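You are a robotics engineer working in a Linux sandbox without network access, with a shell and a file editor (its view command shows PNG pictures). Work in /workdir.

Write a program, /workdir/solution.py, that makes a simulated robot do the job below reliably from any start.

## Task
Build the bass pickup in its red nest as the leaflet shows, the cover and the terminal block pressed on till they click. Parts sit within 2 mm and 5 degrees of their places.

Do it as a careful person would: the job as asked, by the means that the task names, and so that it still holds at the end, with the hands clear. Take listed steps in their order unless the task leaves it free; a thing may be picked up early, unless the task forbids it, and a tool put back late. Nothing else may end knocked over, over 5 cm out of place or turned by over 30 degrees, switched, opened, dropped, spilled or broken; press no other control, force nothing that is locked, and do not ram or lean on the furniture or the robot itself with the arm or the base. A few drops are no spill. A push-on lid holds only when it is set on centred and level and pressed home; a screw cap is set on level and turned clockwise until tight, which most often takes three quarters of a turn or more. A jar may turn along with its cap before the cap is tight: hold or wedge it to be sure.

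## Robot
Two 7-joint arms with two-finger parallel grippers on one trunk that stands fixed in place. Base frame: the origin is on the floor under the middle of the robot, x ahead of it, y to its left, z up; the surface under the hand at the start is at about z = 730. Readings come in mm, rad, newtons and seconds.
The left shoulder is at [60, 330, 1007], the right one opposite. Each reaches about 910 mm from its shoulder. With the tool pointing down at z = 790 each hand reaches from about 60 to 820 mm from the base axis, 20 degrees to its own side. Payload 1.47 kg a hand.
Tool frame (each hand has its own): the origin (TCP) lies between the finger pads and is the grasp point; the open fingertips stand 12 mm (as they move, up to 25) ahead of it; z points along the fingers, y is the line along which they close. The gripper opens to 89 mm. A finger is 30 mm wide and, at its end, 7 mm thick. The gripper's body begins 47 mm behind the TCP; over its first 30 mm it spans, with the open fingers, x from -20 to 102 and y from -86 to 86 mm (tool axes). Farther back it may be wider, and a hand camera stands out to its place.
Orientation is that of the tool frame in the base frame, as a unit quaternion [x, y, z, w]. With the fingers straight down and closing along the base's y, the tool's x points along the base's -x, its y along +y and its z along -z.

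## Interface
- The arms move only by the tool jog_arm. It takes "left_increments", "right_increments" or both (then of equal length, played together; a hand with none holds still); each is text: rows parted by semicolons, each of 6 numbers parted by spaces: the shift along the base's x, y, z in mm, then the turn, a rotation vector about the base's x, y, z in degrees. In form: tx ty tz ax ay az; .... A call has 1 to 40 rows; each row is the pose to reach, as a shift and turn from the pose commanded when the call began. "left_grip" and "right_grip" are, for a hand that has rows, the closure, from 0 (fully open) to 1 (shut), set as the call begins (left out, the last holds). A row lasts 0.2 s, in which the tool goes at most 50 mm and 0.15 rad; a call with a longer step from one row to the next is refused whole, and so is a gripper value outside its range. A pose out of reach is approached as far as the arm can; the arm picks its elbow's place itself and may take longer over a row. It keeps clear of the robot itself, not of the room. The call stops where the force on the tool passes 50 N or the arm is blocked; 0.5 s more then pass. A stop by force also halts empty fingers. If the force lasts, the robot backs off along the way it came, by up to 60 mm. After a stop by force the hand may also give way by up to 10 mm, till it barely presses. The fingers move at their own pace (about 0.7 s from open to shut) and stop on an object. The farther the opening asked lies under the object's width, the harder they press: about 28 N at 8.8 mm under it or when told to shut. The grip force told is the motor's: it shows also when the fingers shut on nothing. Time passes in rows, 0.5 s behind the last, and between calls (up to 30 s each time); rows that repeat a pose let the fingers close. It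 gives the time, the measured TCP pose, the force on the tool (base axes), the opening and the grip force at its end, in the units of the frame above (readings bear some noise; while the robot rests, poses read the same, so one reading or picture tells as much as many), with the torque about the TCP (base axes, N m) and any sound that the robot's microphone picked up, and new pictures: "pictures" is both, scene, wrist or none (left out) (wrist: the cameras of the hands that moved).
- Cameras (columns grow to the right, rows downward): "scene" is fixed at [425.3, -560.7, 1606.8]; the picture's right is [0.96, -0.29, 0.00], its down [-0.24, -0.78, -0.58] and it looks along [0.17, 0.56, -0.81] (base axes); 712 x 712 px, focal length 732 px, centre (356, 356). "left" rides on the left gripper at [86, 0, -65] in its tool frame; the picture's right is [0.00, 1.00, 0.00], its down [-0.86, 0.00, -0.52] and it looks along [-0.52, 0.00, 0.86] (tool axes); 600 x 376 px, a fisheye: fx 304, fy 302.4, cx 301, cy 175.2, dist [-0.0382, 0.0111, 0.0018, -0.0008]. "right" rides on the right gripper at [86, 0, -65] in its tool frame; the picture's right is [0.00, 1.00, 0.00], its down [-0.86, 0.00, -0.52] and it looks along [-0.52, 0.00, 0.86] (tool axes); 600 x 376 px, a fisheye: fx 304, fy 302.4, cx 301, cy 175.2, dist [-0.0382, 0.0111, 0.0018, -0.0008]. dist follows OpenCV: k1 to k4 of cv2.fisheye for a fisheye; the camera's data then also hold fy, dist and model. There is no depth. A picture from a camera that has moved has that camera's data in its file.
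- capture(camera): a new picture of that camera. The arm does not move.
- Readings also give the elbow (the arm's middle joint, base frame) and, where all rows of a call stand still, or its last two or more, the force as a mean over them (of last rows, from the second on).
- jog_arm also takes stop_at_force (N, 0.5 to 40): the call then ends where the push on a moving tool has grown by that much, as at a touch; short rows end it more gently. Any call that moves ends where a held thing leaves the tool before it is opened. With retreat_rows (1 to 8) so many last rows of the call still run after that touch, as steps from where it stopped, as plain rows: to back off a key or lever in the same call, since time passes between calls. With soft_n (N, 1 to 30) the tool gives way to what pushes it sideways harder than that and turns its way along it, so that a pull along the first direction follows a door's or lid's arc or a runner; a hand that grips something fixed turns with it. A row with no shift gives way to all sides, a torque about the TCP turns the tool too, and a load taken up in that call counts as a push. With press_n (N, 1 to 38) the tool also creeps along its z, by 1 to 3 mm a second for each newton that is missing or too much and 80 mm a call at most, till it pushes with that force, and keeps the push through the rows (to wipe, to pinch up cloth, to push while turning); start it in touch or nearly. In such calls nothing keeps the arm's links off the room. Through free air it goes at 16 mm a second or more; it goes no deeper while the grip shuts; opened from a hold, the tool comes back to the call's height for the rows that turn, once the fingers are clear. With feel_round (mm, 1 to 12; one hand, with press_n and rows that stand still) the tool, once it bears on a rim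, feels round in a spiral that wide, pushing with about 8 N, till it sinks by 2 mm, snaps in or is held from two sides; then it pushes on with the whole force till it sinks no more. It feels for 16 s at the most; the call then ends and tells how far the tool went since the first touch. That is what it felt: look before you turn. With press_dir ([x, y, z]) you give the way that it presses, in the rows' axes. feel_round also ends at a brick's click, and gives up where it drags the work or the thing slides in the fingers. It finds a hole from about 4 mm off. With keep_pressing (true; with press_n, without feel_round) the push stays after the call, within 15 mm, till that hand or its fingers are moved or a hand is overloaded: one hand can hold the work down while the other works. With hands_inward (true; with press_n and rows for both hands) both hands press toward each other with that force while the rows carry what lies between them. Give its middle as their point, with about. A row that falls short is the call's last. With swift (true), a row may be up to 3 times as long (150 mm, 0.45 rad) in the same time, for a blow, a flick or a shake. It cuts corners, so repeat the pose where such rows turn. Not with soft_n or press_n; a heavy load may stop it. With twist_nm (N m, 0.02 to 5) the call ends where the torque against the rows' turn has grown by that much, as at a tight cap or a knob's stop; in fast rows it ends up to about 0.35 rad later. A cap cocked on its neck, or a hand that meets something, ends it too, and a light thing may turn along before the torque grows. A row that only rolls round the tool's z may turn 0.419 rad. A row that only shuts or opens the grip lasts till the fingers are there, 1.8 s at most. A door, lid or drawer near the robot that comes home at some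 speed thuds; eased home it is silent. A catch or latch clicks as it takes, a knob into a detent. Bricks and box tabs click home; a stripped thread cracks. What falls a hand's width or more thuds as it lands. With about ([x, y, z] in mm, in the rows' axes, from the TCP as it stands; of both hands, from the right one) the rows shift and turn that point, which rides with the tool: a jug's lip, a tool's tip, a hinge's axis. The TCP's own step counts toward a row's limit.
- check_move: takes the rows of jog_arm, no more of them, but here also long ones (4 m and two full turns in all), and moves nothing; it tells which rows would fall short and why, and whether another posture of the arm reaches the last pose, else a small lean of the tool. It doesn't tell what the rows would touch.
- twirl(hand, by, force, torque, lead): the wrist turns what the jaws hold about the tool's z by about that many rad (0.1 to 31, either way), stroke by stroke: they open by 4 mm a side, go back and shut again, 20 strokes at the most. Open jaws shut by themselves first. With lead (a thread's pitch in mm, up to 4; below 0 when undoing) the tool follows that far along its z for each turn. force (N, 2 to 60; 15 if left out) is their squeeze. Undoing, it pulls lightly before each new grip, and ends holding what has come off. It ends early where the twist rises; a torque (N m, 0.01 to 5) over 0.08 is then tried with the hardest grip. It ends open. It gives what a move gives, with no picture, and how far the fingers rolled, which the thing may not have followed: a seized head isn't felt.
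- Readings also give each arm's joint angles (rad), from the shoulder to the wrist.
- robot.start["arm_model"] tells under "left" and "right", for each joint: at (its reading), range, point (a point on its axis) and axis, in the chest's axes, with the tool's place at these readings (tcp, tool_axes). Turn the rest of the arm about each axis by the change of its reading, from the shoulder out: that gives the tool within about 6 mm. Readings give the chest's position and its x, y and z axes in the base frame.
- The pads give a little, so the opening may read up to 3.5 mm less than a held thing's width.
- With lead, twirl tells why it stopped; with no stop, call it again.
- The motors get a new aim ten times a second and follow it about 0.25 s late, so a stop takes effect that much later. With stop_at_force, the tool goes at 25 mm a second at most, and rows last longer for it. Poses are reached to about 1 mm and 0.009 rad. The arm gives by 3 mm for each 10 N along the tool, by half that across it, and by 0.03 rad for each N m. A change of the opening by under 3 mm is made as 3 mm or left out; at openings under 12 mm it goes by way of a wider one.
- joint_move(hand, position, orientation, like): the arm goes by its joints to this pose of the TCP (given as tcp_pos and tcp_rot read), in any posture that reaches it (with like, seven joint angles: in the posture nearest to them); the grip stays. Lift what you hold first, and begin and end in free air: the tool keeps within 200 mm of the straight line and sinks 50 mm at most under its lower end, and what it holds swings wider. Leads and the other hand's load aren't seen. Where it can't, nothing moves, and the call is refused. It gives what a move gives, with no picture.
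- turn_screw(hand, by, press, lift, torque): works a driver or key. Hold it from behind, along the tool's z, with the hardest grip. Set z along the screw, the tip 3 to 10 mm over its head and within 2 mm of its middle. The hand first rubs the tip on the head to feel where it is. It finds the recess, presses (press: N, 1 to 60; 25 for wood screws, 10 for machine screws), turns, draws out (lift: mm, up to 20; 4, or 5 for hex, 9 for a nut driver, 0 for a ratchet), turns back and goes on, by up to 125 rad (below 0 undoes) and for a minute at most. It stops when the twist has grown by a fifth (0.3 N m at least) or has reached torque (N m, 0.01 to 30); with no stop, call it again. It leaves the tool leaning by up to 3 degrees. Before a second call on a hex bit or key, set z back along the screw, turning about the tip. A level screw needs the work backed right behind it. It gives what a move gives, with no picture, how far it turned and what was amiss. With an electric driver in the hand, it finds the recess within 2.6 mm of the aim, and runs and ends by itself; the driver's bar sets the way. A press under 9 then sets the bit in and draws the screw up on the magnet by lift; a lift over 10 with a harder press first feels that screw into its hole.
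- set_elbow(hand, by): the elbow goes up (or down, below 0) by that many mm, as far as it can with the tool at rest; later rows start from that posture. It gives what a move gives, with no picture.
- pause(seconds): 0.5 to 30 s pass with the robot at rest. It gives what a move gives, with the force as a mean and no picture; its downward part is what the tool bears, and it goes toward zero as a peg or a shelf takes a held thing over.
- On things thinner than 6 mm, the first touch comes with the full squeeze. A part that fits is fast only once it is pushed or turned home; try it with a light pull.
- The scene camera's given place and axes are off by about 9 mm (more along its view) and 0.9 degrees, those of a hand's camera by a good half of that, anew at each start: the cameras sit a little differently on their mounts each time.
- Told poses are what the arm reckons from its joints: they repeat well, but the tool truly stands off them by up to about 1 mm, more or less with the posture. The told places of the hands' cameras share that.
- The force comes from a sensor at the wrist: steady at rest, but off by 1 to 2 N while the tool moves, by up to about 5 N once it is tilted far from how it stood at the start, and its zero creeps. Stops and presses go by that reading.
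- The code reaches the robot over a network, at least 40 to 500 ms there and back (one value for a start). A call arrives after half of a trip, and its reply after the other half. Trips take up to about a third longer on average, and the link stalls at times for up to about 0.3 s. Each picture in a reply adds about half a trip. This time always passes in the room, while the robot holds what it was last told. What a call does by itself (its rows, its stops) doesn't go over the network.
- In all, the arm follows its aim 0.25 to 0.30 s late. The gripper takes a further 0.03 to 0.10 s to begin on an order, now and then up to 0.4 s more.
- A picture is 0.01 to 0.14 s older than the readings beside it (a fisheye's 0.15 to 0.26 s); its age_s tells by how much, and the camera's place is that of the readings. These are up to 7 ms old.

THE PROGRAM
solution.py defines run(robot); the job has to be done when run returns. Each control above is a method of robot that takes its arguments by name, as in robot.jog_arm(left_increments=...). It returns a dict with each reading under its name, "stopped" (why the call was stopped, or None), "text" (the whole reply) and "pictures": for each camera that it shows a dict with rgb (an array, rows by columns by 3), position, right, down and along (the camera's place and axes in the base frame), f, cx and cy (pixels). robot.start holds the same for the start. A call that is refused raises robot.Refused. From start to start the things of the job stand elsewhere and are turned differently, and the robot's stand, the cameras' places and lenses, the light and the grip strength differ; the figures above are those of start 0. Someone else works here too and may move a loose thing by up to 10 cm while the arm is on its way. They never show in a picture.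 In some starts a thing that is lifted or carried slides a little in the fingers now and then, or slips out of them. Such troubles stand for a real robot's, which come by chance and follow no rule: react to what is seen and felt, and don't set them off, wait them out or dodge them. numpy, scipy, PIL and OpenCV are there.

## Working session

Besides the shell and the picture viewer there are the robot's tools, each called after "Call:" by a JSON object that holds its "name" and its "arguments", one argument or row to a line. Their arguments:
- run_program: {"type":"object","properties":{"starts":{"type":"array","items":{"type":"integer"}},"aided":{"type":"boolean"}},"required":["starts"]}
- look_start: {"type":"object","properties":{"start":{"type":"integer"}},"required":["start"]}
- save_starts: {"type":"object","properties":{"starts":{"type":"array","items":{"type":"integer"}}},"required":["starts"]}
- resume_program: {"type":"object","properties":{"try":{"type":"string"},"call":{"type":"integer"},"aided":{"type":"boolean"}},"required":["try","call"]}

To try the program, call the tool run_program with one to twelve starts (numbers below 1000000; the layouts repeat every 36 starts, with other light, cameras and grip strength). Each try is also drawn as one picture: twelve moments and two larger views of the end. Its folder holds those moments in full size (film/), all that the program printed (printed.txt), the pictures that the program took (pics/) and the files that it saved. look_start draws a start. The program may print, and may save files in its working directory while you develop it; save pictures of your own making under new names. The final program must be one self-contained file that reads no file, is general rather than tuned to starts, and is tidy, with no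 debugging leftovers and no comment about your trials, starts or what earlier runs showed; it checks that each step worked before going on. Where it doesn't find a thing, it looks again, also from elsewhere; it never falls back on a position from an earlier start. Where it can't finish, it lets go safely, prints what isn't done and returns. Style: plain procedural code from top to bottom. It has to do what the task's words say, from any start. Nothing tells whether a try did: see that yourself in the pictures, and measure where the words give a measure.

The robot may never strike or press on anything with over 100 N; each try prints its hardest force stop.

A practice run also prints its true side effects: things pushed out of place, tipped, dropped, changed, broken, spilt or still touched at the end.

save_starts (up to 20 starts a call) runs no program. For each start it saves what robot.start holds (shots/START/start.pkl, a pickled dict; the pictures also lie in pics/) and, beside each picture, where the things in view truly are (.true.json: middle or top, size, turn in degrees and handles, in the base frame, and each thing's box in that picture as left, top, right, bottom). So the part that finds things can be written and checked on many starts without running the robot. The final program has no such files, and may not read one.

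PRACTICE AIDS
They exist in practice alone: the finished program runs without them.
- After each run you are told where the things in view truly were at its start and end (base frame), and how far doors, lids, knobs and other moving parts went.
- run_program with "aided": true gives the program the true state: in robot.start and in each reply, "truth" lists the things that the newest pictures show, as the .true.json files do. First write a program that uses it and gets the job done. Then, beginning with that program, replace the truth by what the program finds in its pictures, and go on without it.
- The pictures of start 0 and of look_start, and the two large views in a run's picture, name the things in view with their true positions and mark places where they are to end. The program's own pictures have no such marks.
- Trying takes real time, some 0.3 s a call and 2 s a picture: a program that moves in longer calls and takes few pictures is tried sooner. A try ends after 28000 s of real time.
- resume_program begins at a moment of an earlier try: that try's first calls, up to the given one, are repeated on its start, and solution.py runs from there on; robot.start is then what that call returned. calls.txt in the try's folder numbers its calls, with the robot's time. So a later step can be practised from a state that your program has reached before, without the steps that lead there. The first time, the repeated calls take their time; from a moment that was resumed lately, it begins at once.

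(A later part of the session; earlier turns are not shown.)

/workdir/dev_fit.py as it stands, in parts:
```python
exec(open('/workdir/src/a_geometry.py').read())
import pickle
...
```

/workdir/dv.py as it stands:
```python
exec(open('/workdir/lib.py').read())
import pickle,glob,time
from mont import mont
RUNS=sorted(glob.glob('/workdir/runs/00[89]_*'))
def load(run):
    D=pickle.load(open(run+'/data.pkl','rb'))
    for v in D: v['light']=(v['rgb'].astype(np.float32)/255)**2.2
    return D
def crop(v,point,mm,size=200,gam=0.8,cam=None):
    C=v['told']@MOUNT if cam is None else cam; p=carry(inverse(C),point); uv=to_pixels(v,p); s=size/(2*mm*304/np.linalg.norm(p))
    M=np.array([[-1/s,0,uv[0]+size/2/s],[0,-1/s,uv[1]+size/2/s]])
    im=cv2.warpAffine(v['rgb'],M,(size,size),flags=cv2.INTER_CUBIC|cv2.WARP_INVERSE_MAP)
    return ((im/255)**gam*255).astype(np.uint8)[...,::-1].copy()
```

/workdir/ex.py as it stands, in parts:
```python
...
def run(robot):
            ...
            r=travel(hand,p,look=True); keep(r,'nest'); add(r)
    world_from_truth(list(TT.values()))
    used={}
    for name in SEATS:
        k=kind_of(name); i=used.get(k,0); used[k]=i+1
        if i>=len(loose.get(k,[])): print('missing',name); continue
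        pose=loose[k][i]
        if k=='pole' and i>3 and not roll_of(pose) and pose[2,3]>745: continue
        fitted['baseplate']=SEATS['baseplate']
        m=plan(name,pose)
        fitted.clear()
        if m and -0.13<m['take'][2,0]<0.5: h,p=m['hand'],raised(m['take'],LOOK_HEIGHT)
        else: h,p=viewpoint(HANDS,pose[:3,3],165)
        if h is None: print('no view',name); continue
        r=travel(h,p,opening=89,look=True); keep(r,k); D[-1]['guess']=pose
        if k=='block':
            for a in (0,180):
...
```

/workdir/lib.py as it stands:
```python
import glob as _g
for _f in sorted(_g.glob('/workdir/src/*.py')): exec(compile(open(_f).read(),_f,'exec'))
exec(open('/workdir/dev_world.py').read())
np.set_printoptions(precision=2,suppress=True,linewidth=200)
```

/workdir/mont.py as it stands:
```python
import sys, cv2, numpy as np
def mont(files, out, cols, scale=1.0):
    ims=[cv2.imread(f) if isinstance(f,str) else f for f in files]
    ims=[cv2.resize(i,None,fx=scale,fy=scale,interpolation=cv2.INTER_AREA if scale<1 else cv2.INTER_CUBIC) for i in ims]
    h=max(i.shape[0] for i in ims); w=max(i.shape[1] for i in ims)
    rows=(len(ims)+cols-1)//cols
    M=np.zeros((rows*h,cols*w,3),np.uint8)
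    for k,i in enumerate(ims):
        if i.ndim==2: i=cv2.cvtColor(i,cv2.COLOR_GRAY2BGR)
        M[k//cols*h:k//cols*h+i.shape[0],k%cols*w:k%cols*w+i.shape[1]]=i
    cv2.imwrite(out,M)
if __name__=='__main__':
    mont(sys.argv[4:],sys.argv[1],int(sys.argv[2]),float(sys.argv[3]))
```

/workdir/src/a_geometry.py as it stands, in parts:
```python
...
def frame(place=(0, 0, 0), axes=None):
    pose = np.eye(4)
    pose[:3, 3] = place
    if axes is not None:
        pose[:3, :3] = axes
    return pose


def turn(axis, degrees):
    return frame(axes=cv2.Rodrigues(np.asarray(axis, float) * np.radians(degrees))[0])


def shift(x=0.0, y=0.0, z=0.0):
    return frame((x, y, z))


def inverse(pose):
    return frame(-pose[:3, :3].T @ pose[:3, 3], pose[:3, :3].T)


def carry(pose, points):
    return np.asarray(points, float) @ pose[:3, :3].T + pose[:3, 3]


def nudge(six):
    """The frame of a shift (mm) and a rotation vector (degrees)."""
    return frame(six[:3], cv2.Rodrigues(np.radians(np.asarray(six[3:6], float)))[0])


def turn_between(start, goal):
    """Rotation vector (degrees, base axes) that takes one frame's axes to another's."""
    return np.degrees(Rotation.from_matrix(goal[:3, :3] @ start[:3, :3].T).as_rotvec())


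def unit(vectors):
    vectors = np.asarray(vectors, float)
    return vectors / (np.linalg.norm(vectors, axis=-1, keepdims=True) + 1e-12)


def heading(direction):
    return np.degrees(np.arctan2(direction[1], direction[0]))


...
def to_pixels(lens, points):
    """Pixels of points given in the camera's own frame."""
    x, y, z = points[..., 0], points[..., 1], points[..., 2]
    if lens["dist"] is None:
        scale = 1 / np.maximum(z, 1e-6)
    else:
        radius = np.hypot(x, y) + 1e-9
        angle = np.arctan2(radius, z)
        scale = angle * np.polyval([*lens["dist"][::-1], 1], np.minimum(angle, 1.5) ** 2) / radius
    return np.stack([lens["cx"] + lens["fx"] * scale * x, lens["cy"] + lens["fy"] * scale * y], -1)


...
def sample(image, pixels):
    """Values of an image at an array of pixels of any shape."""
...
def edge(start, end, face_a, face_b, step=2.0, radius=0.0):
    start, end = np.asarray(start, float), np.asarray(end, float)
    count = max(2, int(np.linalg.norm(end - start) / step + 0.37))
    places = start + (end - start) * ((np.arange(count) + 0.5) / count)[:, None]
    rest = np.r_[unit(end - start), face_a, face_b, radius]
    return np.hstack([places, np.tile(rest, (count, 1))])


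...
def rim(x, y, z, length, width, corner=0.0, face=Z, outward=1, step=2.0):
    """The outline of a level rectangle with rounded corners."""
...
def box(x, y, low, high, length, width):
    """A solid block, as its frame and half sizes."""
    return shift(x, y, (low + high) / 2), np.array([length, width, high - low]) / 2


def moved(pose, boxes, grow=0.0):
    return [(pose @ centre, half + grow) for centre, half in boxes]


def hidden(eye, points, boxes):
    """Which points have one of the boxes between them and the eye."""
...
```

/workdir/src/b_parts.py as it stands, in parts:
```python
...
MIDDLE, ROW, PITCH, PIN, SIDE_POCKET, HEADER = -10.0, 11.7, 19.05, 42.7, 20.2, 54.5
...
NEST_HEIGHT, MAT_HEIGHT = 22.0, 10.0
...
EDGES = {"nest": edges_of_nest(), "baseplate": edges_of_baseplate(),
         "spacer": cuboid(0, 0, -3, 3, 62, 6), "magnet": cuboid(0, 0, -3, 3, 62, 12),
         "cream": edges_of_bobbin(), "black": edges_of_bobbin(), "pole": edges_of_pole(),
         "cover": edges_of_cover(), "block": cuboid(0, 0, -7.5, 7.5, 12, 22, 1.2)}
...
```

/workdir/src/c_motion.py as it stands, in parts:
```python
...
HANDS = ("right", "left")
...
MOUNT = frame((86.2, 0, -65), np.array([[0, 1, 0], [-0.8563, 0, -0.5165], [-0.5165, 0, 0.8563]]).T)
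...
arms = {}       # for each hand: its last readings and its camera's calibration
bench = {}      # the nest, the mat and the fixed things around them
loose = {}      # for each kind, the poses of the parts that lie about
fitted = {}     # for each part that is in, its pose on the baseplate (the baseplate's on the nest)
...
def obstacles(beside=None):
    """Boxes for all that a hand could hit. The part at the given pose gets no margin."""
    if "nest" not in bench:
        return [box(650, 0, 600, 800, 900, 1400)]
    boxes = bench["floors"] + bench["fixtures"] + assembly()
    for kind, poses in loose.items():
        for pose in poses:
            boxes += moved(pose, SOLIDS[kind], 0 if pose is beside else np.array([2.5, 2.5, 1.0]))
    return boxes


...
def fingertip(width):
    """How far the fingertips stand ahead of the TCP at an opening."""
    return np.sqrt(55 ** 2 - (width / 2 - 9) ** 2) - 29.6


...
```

View /workdir/v/a.png

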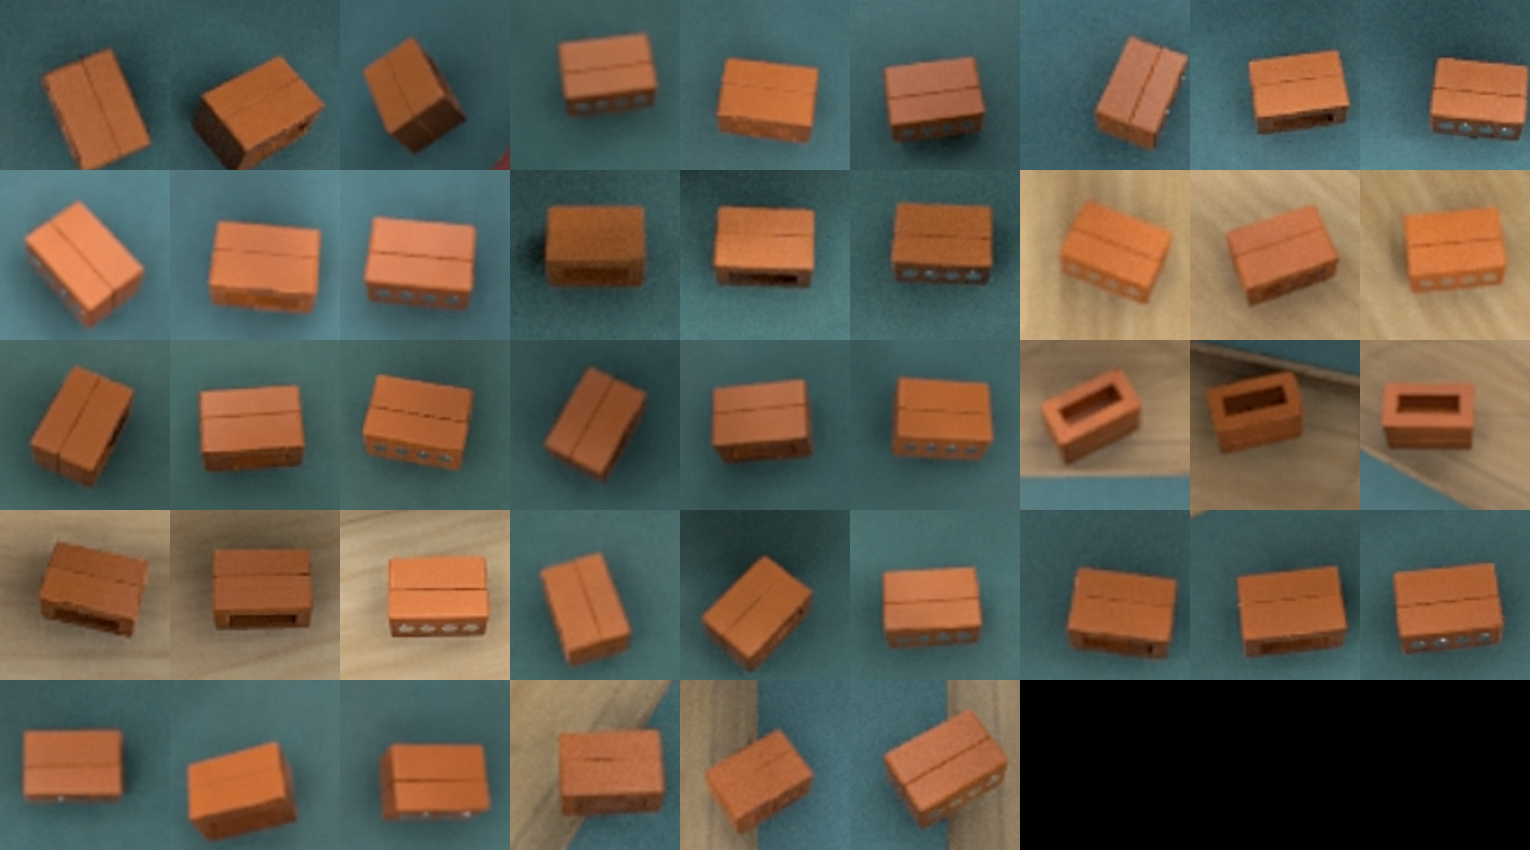

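View /workdir/v/b.png

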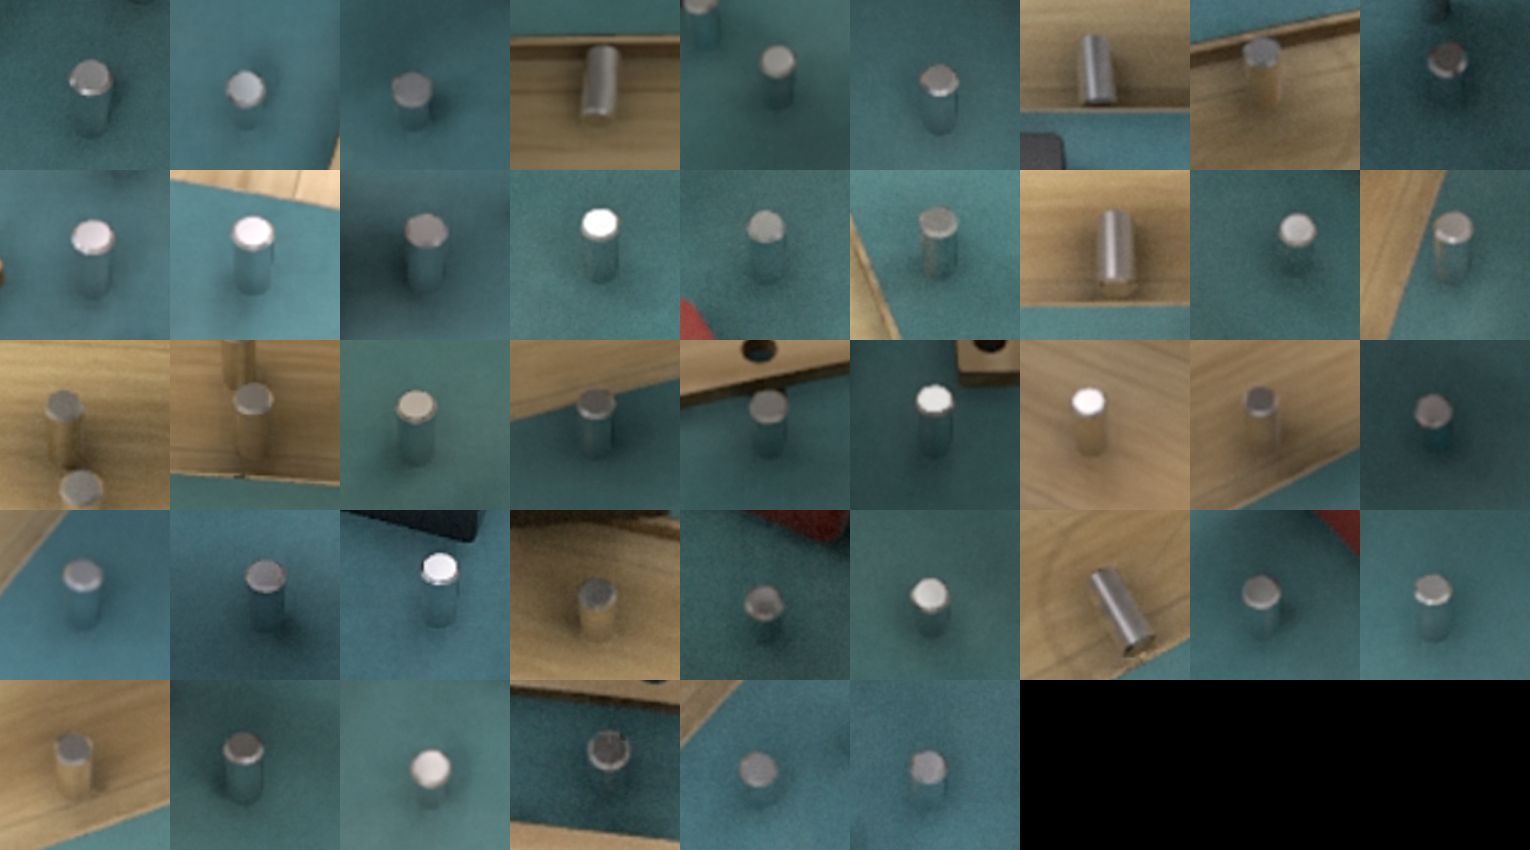

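```bash
cd /workdir; cat > src/d_vision.py <<'E'


# ---------------------------------------------------------------- colours

# log(red / green) and log(blue / green), counted from those of the mat
COLOURS = {"mat": (0, 0), "wood": (0.57, -0.33), "grey": (0.43, -0.01), "green": (-0.07, -0.35),
           "cream": (0.47, -0.17), "orange": (0.95, -0.52), "red": (1.38, -0.14)}
COLOUR_OF = {"nest": "red", "baseplate": "green", "spacer": "wood", "magnet": "grey", "cream": "cream",
             "black": "grey", "pole": "grey", "cover": "grey", "block": "orange"}


def chroma(rgb):
    logs = np.log(cv2.GaussianBlur(rgb.astype(np.float32), (0, 0), 0.7) + 8)
    return logs[..., [0, 2]] - logs[..., 1:2]


def mat_tint(views):
    """The mat's colour as this camera sees it."""
    values = np.concatenate([chroma(view["rgb"])[::3, ::3].reshape(-1, 2) for view in views])
    tint = np.array([-0.42, 0.0])
    for radius in (0.25, 0.15, 0.1):
        tint = np.median(values[np.linalg.norm(values - tint, axis=1) < radius], 0)
    return tint


def colour_map(view, colour):
    """For each pixel, how surely it has that colour."""
    if "colours" not in view:
        values = chroma(view["rgb"]) - arms[view["hand"]]["tint"].astype(np.float32)
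        misses = np.array([np.sum((values - np.float32(centre)) ** 2, -1) for centre in COLOURS.values()])
        weights = np.exp((misses.min(0) - misses) / (2 * 0.07 ** 2))
        view["colours"] = dict(zip(COLOURS, weights / weights.sum(0)))
    maps = view["colours"]
    return maps[colour] + 0.6 * maps["cream"] if colour == "wood" else maps[colour]


# ---------------------------------------------------------------- fitting edge models to pictures

def view_tool(view):
    return frame(arms[view["hand"]]["offset"]) @ view["told"]


def camera(view):
    return view_tool(view) @ arms[view["hand"]]["mount"]


def finger_shadows(width, grow=1.5):
    """Boxes, in the tool's frame, for what of the gripper can hide a thing from its camera."""
    tip = fingertip(width)
    boxes = [box(0, 0, -90, -55, 60, 150)]
    for s in (1, -1):
        boxes += [box(0, s * (width / 2 + 3.8 + grow / 2), tip - 18, tip + grow, 30 + 2 * grow, 7.6 + 2 * grow),
                  box(0, s * (width / 2 + 6.3 + grow / 2), tip - 42, tip - 15, 30 + 2 * grow, 12.6 + 2 * grow),
                  box(0, s * (width / 2 + 16), tip - 90, tip - 38, 40, 46)]
    return boxes


def finger_edges(width):
    tip, half = fingertip(width), width / 2
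    return np.vstack([piece for s in (1, -1) for piece in (
        edge((15, s * (half + 7.6), tip - 15), (15, s * (half + 7.6), tip - 4), X, X, 1),
        edge((13.5, s * (half + 2.5), tip), (13.5, s * (half + 5.2), tip), X, X, 0.4),
        edge((-10, s * half, tip - 1.8), (10, s * half, tip - 1.8), X, X, 1.5),
        edge((-14.75, s * half, tip - 20), (-14.75, s * half, tip - 6), X, X, 1.5))])


def edge_places(model, pose):
    """Places and directions of a model's samples, for a pose in the camera's frame."""
    points, tangents = carry(pose, model[:, :3]), model[:, 3:6] @ pose[:3, :3].T
    return points + model[:, 12:] * unit(np.cross(tangents, points)), tangents


def in_picture(view, points):
    pixels = to_pixels(view, points)
    height, width = view["rgb"].shape[:2]
    return ((pixels > 4) & (pixels < (width - 5, height - 5))).all(-1) & (unit(points)[..., 2] > 0.53)


def visible_edges(view, model, pose, boxes, outline=False):
    """The samples that show in a view; with outline, only those on the thing's silhouette."""
    points, _ = edge_places(model, pose)
    facing = np.sum(model[:, 6:12].reshape(-1, 2, 3) @ pose[:3, :3].T * -unit(points)[:, None], -1)
    shown = (facing.max(1) > 0.05) & in_picture(view, points) & ~hidden(np.zeros(3), points, boxes)
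    return model[shown & (facing.min(1) < 0.1)] if outline else model[shown]


def edge_normals(view, model, pose):
    """The samples' pixels, and the unit normals of their edges there, pointing out of the thing."""
    points, tangents = edge_places(model, pose)
    pixels = to_pixels(view, points)
    along = unit(to_pixels(view, points + 0.1 * tangents) - pixels)
    normals = np.stack([-along[:, 1], along[:, 0]], 1)
    outward = (model[:, 6:9] + model[:, 9:12]) @ pose[:3, :3].T + points - carry(pose, model[:, :3])
    signs = np.sum((to_pixels(view, points + 0.1 * outward) - pixels) * normals, 1)
    return pixels, np.where(signs[:, None] < 0, -normals, normals)


def seek_edges(view, model, pose, reach, colour):
    """Where the picture's edge lies nearest to each sample: pixels, normals and weights.

    With a colour, the edge sought is where that colour ends."""
    pixels, normals = edge_normals(view, model, pose)
    steps = np.arange(-reach - 2.5, reach + 2.51, 0.5)
    sideways = np.arange(-1.5, 1.6)[:, None] * (normals[:, None, ::-1] * (1, -1))
    grid = (pixels[:, None] + steps[:, None] * normals[:, None])[:, :, None] + sideways[:, None]
    profile = sample(view["light"] if colour is None else colour_map(view, colour), grid).mean(2)
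    slope = 2 * ndimage.gaussian_filter1d(profile, 1.3, axis=1, order=1, mode="nearest")
    if colour is None:
        slope = np.linalg.norm(slope, axis=2)
        strength = 116 * slope / (profile.mean(2) + 0.004) ** 0.55
    else:
        slope = np.maximum(-slope, 0)
        strength = 70 * slope
    peaks = (slope >= np.roll(slope, -1, 1)) & (slope > np.roll(slope, 1, 1)) & (np.abs(steps) <= reach + 0.25)
    merit = np.where(peaks, strength / (strength + 10) * np.exp(-(steps / reach) ** 2), 0)
    rows, best = np.arange(len(model)), np.clip(merit.argmax(1), 1, len(steps) - 2)
    before, at, after = (slope[rows, best + k] for k in (-1, 0, 1))
    found = steps[best] + 0.5 * np.clip(0.5 * (before - after) / (before - 2 * at + after - 1e-12), -0.5, 0.5)
    power = np.where(merit.max(1) > 0, strength[rows, best] ** 2, 0)
    return pixels + found[:, None] * normals, normals, power / (power + 36)


def solve(scene, spread, reaches, colour=None, start=None):
    """The numbers that lay a scene's models on their pictures' edges, and the share of edges met.

    scene(numbers) lists (view, model, pose, hiding boxes), the last two in the camera's frame.
    Each number is expected within its spread of zero."""
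    spread = np.asarray(spread, float)
    numbers, free = np.zeros(len(spread)) if start is None else start.copy(), np.flatnonzero(spread)
    for reach in reaches:
        items = scene(numbers)
        models = [visible_edges(view, model, pose, boxes, colour is not None) for view, model, pose, boxes in items]
        if sum(map(len, models)) < 8:
            return numbers, 0.0
        found = [seek_edges(item[0], model, item[2], reach, colour) for item, model in zip(items, models)]
        targets, normals, weights = (np.concatenate(parts) for parts in zip(*found))
        trials = [numbers] + [numbers + 1e-3 * np.eye(len(spread))[k] for k in free]
        pixels = np.array([np.concatenate([to_pixels(item[0], edge_places(model, item[2])[0])
                                           for item, model in zip(scene(trial), models)]) for trial in trials])
        misses = np.sum((pixels - targets) * normals, -1)
        slopes, step = (misses[1:] - misses[0]).T / 1e-3, np.zeros(len(free))
        for k in range(8):
            trust = weights / (1 + ((misses[0] + slopes @ step) / max(0.3, 0.6 * reach / (1 + k))) ** 2)
            step = -np.linalg.solve(slopes.T @ (slopes * trust[:, None]) + np.diag(spread[free] ** -2.0),
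                                    slopes.T @ (trust * misses[0]) + numbers[free] / spread[free] ** 2)
        numbers[free] += step
    return numbers, float(np.mean(weights * np.exp(-((misses[0] + slopes @ step) / 0.8) ** 2)))


def fit(view, model, pose, spread, reaches=(3, 2, 1.5), colour=None, hiders=(), start=None):
    """A model's pose, refined on one picture within the spread (mm, degrees, own axes), and the share of edges met."""
    back = inverse(camera(view))
    boxes = moved(back @ view_tool(view), finger_shadows(view["width"])) + moved(back, hiders)
    if start is not None:
        step = inverse(pose) @ start
        start = np.r_[step[:3, 3], turn_between(frame(), step)]
    numbers, share = solve(lambda six: [(view, model, back @ pose @ nudge(six), boxes)], spread, reaches, colour, start)
    return pose @ nudge(numbers), share


# ---------------------------------------------------------------- searching the bench by colour

def level_grid(x_range, y_range, level, step):
    xs, ys = np.meshgrid(np.arange(*x_range, step), np.arange(*y_range, step), indexing="ij")
    return np.stack([xs, ys, np.full(xs.shape, level)], -1).astype(float)


def clear_of_fingers(view):
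    """For each pixel, whether it shows the room."""
    if "clear" not in view:
        height, width = view["rgb"].shape[:2]
        clear = np.zeros((height, width), np.uint8)
        cv2.circle(clear, (int(view["cx"]), int(view["cy"])), int(view["fx"]), 1, -1)
        corners = np.stack(np.meshgrid(*[np.linspace(-1, 1, 3)] * 3), -1).reshape(-1, 3)
        for centre, half in moved(inverse(arms[view["hand"]]["mount"]), finger_shadows(view["width"], 2.5)):
            pixels = to_pixels(view, carry(centre, corners * half))
            cv2.fillConvexPoly(clear, cv2.convexHull(pixels.astype(np.int32)), 0)
        view["clear"] = clear.astype(np.float32)
    return view["clear"]


def plan_view(views, colours, grid):
    """The share of those colours at each point of a grid, over all views, and how well each point is seen."""
    total, seen = np.zeros(grid.shape[:2], np.float32), np.zeros(grid.shape[:2], np.float32)
    for view in views:
        points = carry(inverse(camera(view)), grid).astype(np.float32)
        pixels = to_pixels(view, points)
        height, width = view["rgb"].shape[:2]
        weight = sample(clear_of_fingers(view), pixels) * ((pixels > 1) & (pixels < (width - 2, height - 2))).all(-1)
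        ranges = np.sum(points ** 2, -1)
        weight = weight * (300 * (camera(view)[2, 3] - grid[0, 0, 2]) / ranges) ** 2
        total += weight * sample(sum(colour_map(view, colour) for colour in colours), pixels)
        seen += weight
    return total / (seen + 1e-3), seen


def stencils(length, width, yaw, step, round_):
    """Averaging kernels for the inside of a footprint, and for the bands beside it and beyond its ends."""
    radius = int((np.hypot(length, width) / 2 + 12) / step)
    xs, ys = np.mgrid[-radius:radius + 1, -radius:radius + 1] * step
    along, across = np.abs(carry(turn(Z, -yaw), np.stack([xs, ys, 0 * xs], -1))[..., :2]).transpose(2, 0, 1)
    if round_:
        along = across = np.hypot(xs, ys)
    gap = 2.0 + 0.06 * width
    beyond, beside = along - length / 2, across - width / 2
    masks = [(beyond <= -1) & (beside <= -1),
             (beside > gap) & (beside <= gap + 4) & (round_ | (beyond < 0)),
             (beyond > gap) & (beyond <= gap + 4) & (round_ | (beside < 0))]
    return [(mask / mask.sum()).astype(np.float32) for mask in masks]


def match(views, colour, footprint, level, x_range, y_range, count, allowed=None):
    """The best places for a footprint of that colour: a list of (score, frame at that level)."""
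    length, width = footprint
    step = 2.0 if width > 20 else 1.0
    grid = level_grid(x_range, y_range, level, step)
    share, _ = plan_view(views, [colour], grid)
    yaws = [0] if length == width else np.arange(0, 180, 7.5 if length > 3 * width else 15)
    scores = []
    for yaw in yaws:
        inside, sides, ends = stencils(length, width, yaw, step, length == width)
        scores.append(cv2.filter2D(share, -1, inside - 0.7 * sides - 0.6 * ends, borderType=cv2.BORDER_CONSTANT))
    best = np.max(scores, 0)
    if allowed:
        best[~allowed(grid)] = -1
    found = []
    for _ in range(count):
        i, j = np.unravel_index(best.argmax(), best.shape)
        pose = frame(grid[i, j]) @ turn(Z, yaws[np.argmax([score[i, j] for score in scores])])
        found.append((float(best[i, j]), pose))
        local = np.abs(carry(inverse(pose), grid))
        best[(local[..., 0] < 0.5 * length + 4) & (local[..., 1] < 0.5 * width + 4)] = -1
    return found


# ---------------------------------------------------------------- the cameras, the nest and its surroundings

WORK_X, WORK_Y, TABLE = (340, 1020), (-620, 600), 730.0


def rough_nest(views):
    score, pose = match(views, "red", (176, 90), TABLE + MAT_HEIGHT + NEST_HEIGHT, WORK_X, WORK_Y, 1)[0]
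    return pose if score > 0.5 else None


def calibrate(hand, views, nest):
    """Fit a camera's mount to its views of the nest and of its own fingers. Returns the nest and the share met."""
    def scene(numbers, fingers=False):
        back = inverse(MOUNT @ nudge(numbers[:6]))
        pose = nest @ nudge(np.r_[numbers[6:9], 0, 0, numbers[9]])
        items = [(view, EDGES["nest"] if fine else body, back @ inverse(view["told"]) @ pose,
                  moved(back, finger_shadows(view["width"], 4))) for view in views]
        return items + [(view, finger_edges(view["width"]), back, []) for view in views if fingers]

    body = np.vstack([rim(-2, 0, 0, 176, 90, 6, step=4), rim(-2, 0, -NEST_HEIGHT, 176, 90, 6, face=-Z, step=4)])
    spread, fine = [3, 3, 3, 0.5, 0.5, 0.5, 9, 9, 3, 4], False
    numbers, _ = solve(scene, spread, (16, 12, 8, 5), "red")
    fine = True
    numbers, _ = solve(scene, spread, (5, 4, 3), start=numbers)
    numbers, share = solve(lambda trial: scene(trial, True), spread, (4, 3, 2, 1.5), start=numbers)
    arms[hand]["mount"] = MOUNT @ nudge(numbers[:6])
    for view in views:
        view.pop("clear", None)
    return nest @ nudge(np.r_[numbers[6:9], 0, 0, numbers[9]]), share


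def header_end_first(views, nest):
    """The nest's frame, turned so that x points to the end with the white HEADER label."""
    label = np.stack(np.meshgrid(np.arange(58, 82.0), np.arange(-42, -36.0), [0]), -1)[:, :, 0]
    choices = [nest, nest @ turn(Z, 180)]
    return min(choices, key=lambda pose: plan_view(views, ["red"], carry(pose, label))[0].mean())


def rectangle_box(points, low, high, grow):
    (x, y), (length, width), yaw = cv2.minAreaRect(points[:, :2].astype(np.float32))
    return shift(x, y, (low + high) / 2) @ turn(Z, yaw), np.array([length + grow, width + grow, high - low]) / 2


def largest_patch(mask):
    _, labels, stats, _ = cv2.connectedComponentsWithStats(mask.astype(np.uint8))
    return labels == 1 + stats[1:, cv2.CC_STAT_AREA].argmax() if len(stats) > 1 else mask


def map_bench(views):
    """Find the mat and the leaflet that stands on it."""
    level = bench["nest"][2, 3] - NEST_HEIGHT
    grid = level_grid(WORK_X, WORK_Y, level, 2.0)
    share, seen = plan_view(views, ["mat"], grid)
    mat = rectangle_box(grid[largest_patch(ndimage.binary_opening(share > 0.5, iterations=2))], level - MAT_HEIGHT, level, 4)
    bench["floors"] = [box(650, 0, level - 200, level - MAT_HEIGHT, 1400, 2400), mat]
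    bench["fixtures"] = []
    behind = (share < 0.5) & (seen > 0.02) & (grid[..., 0] > bench["nest"][0, 3] + 70) & on_mat(grid)
    sheet = grid[largest_patch(cv2.morphologyEx(behind.astype(np.uint8), cv2.MORPH_OPEN, np.ones((45, 45))) > 0)]
    if len(sheet):
        foot = sheet[sheet[:, 0] < sheet[:, 0].min() + 25]
        middle, half = (foot[:, 1].max() + foot[:, 1].min()) / 2, np.ptp(foot[:, 1]) / 2
        bench["leaflet"] = (shift(sheet[:, 0].min() - 2, middle, level) @ turn(Y, 30) @ shift(60, 0, 170),
                            np.array([60, half + 4, 170]))
        bench["fixtures"].append(bench["leaflet"])


def on_mat(points):
    centre, half = bench["floors"][1]
    return (np.abs(carry(inverse(centre), points))[..., :2] < half[:2]).all(-1)


def floor_under(point):
    centre, half = bench["floors"][int(on_mat(point))]
    return centre[2, 3] + half[2]
E
python3 - <<'E'
s=open('/workdir/src/a_geometry.py').read()
s=s.replace("""        scale = angle * np.polyval([*lens["dist"][::-1], 1], np.minimum(angle, 1.5) ** 2) / radius
""","""        square, (k1, k2, k3, k4) = np.minimum(angle, 1.5) ** 2, lens["dist"]
        scale = angle * (1 + square * (k1 + square * (k2 + square * (k3 + square * k4)))) / radius
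""")
open('/workdir/src/a_geometry.py','w').write(s)
E
cat >> dv.py <<'E'
def setup(D,verbose=True):
    for h in HANDS: arms[h]={'biases':[],'offset':np.zeros(3),'mount':MOUNT,'tint':mat_tint([v for v in D if v['hand']==h and v['tag']=='survey'])}
    N={}; S={}
    for h in HANDS:
        V=[v for v in D if v['hand']==h and v['tag'] in('survey','nest')]
        n=rough_nest([v for v in V if v['tag']=='survey'])
        n=header_end_first([v for v in V if v['tag']=='nest'],n)@shift(2)
        N[h],S[h]=calibrate(h,V,n)
    bench.clear(); loose.clear(); fitted.clear()
    bench['nest']=N['right'].copy(); bench['nest'][:3,3]=(N['right'][:3,3]+N['left'][:3,3])/2
    for h in HANDS: arms[h]['offset']=bench['nest'][:3,3]-N[h][:3,3]
    V=[v for v in D if v['tag'] in('survey','nest')]
    map_bench(V)
    if verbose:
        m=lambda h:np.r_[(inverse(MOUNT)@arms[h]['mount'])[:3,3],turn_between(frame(),inverse(MOUNT)@arms[h]['mount'])]
        print('nest',bench['nest'][:3,3],'%.2f %.2f'%(heading(N['right'][:3,0]),heading(N['left'][:3,0])),'off',arms['left']['offset'],'share %.2f %.2f'%(S['right'],S['left']),m('right'),m('left'))
    return V
def drawfit(view,model,pose,size=300,hiders=(),pad=10,gam=0.7):
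    back=inverse(camera(view)); P=back@pose
    m=visible_edges(view,model,P,moved(back@view_tool(view),finger_shadows(view['width']))+moved(back,hiders))
    if not len(m): return np.zeros((size,size,3),np.uint8)
    uv=to_pixels(view,edge_places(m,P)[0]); lo=uv.min(0)-pad; hi=uv.max(0)+pad; sc=size/(hi-lo).max()
    M=np.array([[-1/sc,0,hi[0]],[0,-1/sc,hi[1]]])
    im=cv2.warpAffine(view['rgb'],M,tuple(((hi-lo)*sc).astype(int)),flags=cv2.INTER_CUBIC|cv2.WARP_INVERSE_MAP)
    im=((im/255)**gam*255).astype(np.uint8)[...,::-1].copy()
    for q in (hi-uv)*sc: cv2.circle(im,(int(q[0]*8),int(q[1]*8)),6,(0,255,255),-1,cv2.LINE_AA,3)
    return im
E
cat > t3.py <<'E'
exec(open('dv.py').read())
for run in RUNS:
    D=load(run); t0=time.process_time(); print(run[-12:],end=' ')
    V=setup(D); m,h=bench['floors'][1]; h2=np.abs(m[:3,:3])@h; L=bench['leaflet']
    print('    mat',m[:2,3]-h2[:2]-bench['nest'][:2,3],m[:2,3]+h2[:2]-bench['nest'][:2,3],'%.1f'%heading(m[:3,0]),'leaflet',(L[0]@shift(-60,0,-170))[:2,3]-bench['nest'][:2,3],L[1][1],'%.1fs'%(time.process_time()-t0))
E
python3 t3.py
```

```text
/008_start17 Traceback (most recent call last):
  File "/workdir/t3.py", line 4, in <module>
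    V=setup(D); m,h=bench['floors'][1]; h2=np.abs(m[:3,:3])@h; L=bench['leaflet']
  File "<string>", line 20, in setup
  File "/workdir/src/d_vision.py", line 270, in header_end_first
    choices = [nest, nest @ turn(Z, 180)]
                     ~~~~~^~~~~~~~~~~~~~
ValueError: matmul: Input operand 0 does not have enough dimensions (has 0, gufunc core with signature (n?,k),(k,m?)->(n?,m?) requires 1)
```

```bash
cd /workdir; cat > t4.py <<'E'
exec(open('dv.py').read())
D=load(RUNS[0])
for h in HANDS: arms[h]={'biases':[],'offset':np.zeros(3),'mount':MOUNT,'tint':mat_tint([v for v in D if v['hand']==h and v['tag']=='survey'])}; print(arms[h]['tint'])
V=[v for v in D if v['tag']=='survey']
for h in HANDS: print(match([v for v in V if v['hand']==h],'red',(176,90),762,WORK_X,WORK_Y,1))
pal=np.array([(120,110,0),(60,160,220),(200,200,200),(0,200,0),(190,255,255),(0,110,255),(0,0,220)])
ims=[]
for v in D[:9]:
    colour_map(v,'mat'); M=np.stack(list(v['colours'].values()),-1)@pal; M=M*(0.4+0.6*clear_of_fingers(v))[...,None]; ims.append(M.astype(np.uint8)[::-1,::-1])
mont(ims,'v/a.png',3,0.8)
E
python3 t4.py
```

```text
[-0.49  0.06]
[-0.46  0.03]
[(0.42970535159111023, array([[  0.97,  -0.26,   0.  , 692.  ],
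       [  0.26,   0.97,   0.  ,  28.  ],
       [  0.  ,   0.  ,   1.  , 762.  ],
       [  0.  ,   0.  ,   0.  ,   1.  ]]))]
[(0.9068363904953003, array([[  0.,  -1.,   0., 706.],
       [  1.,   0.,   0.,  68.],
       [  0.,   0.,   1., 762.],
       [  0.,   0.,   0.,   1.]]))]
```

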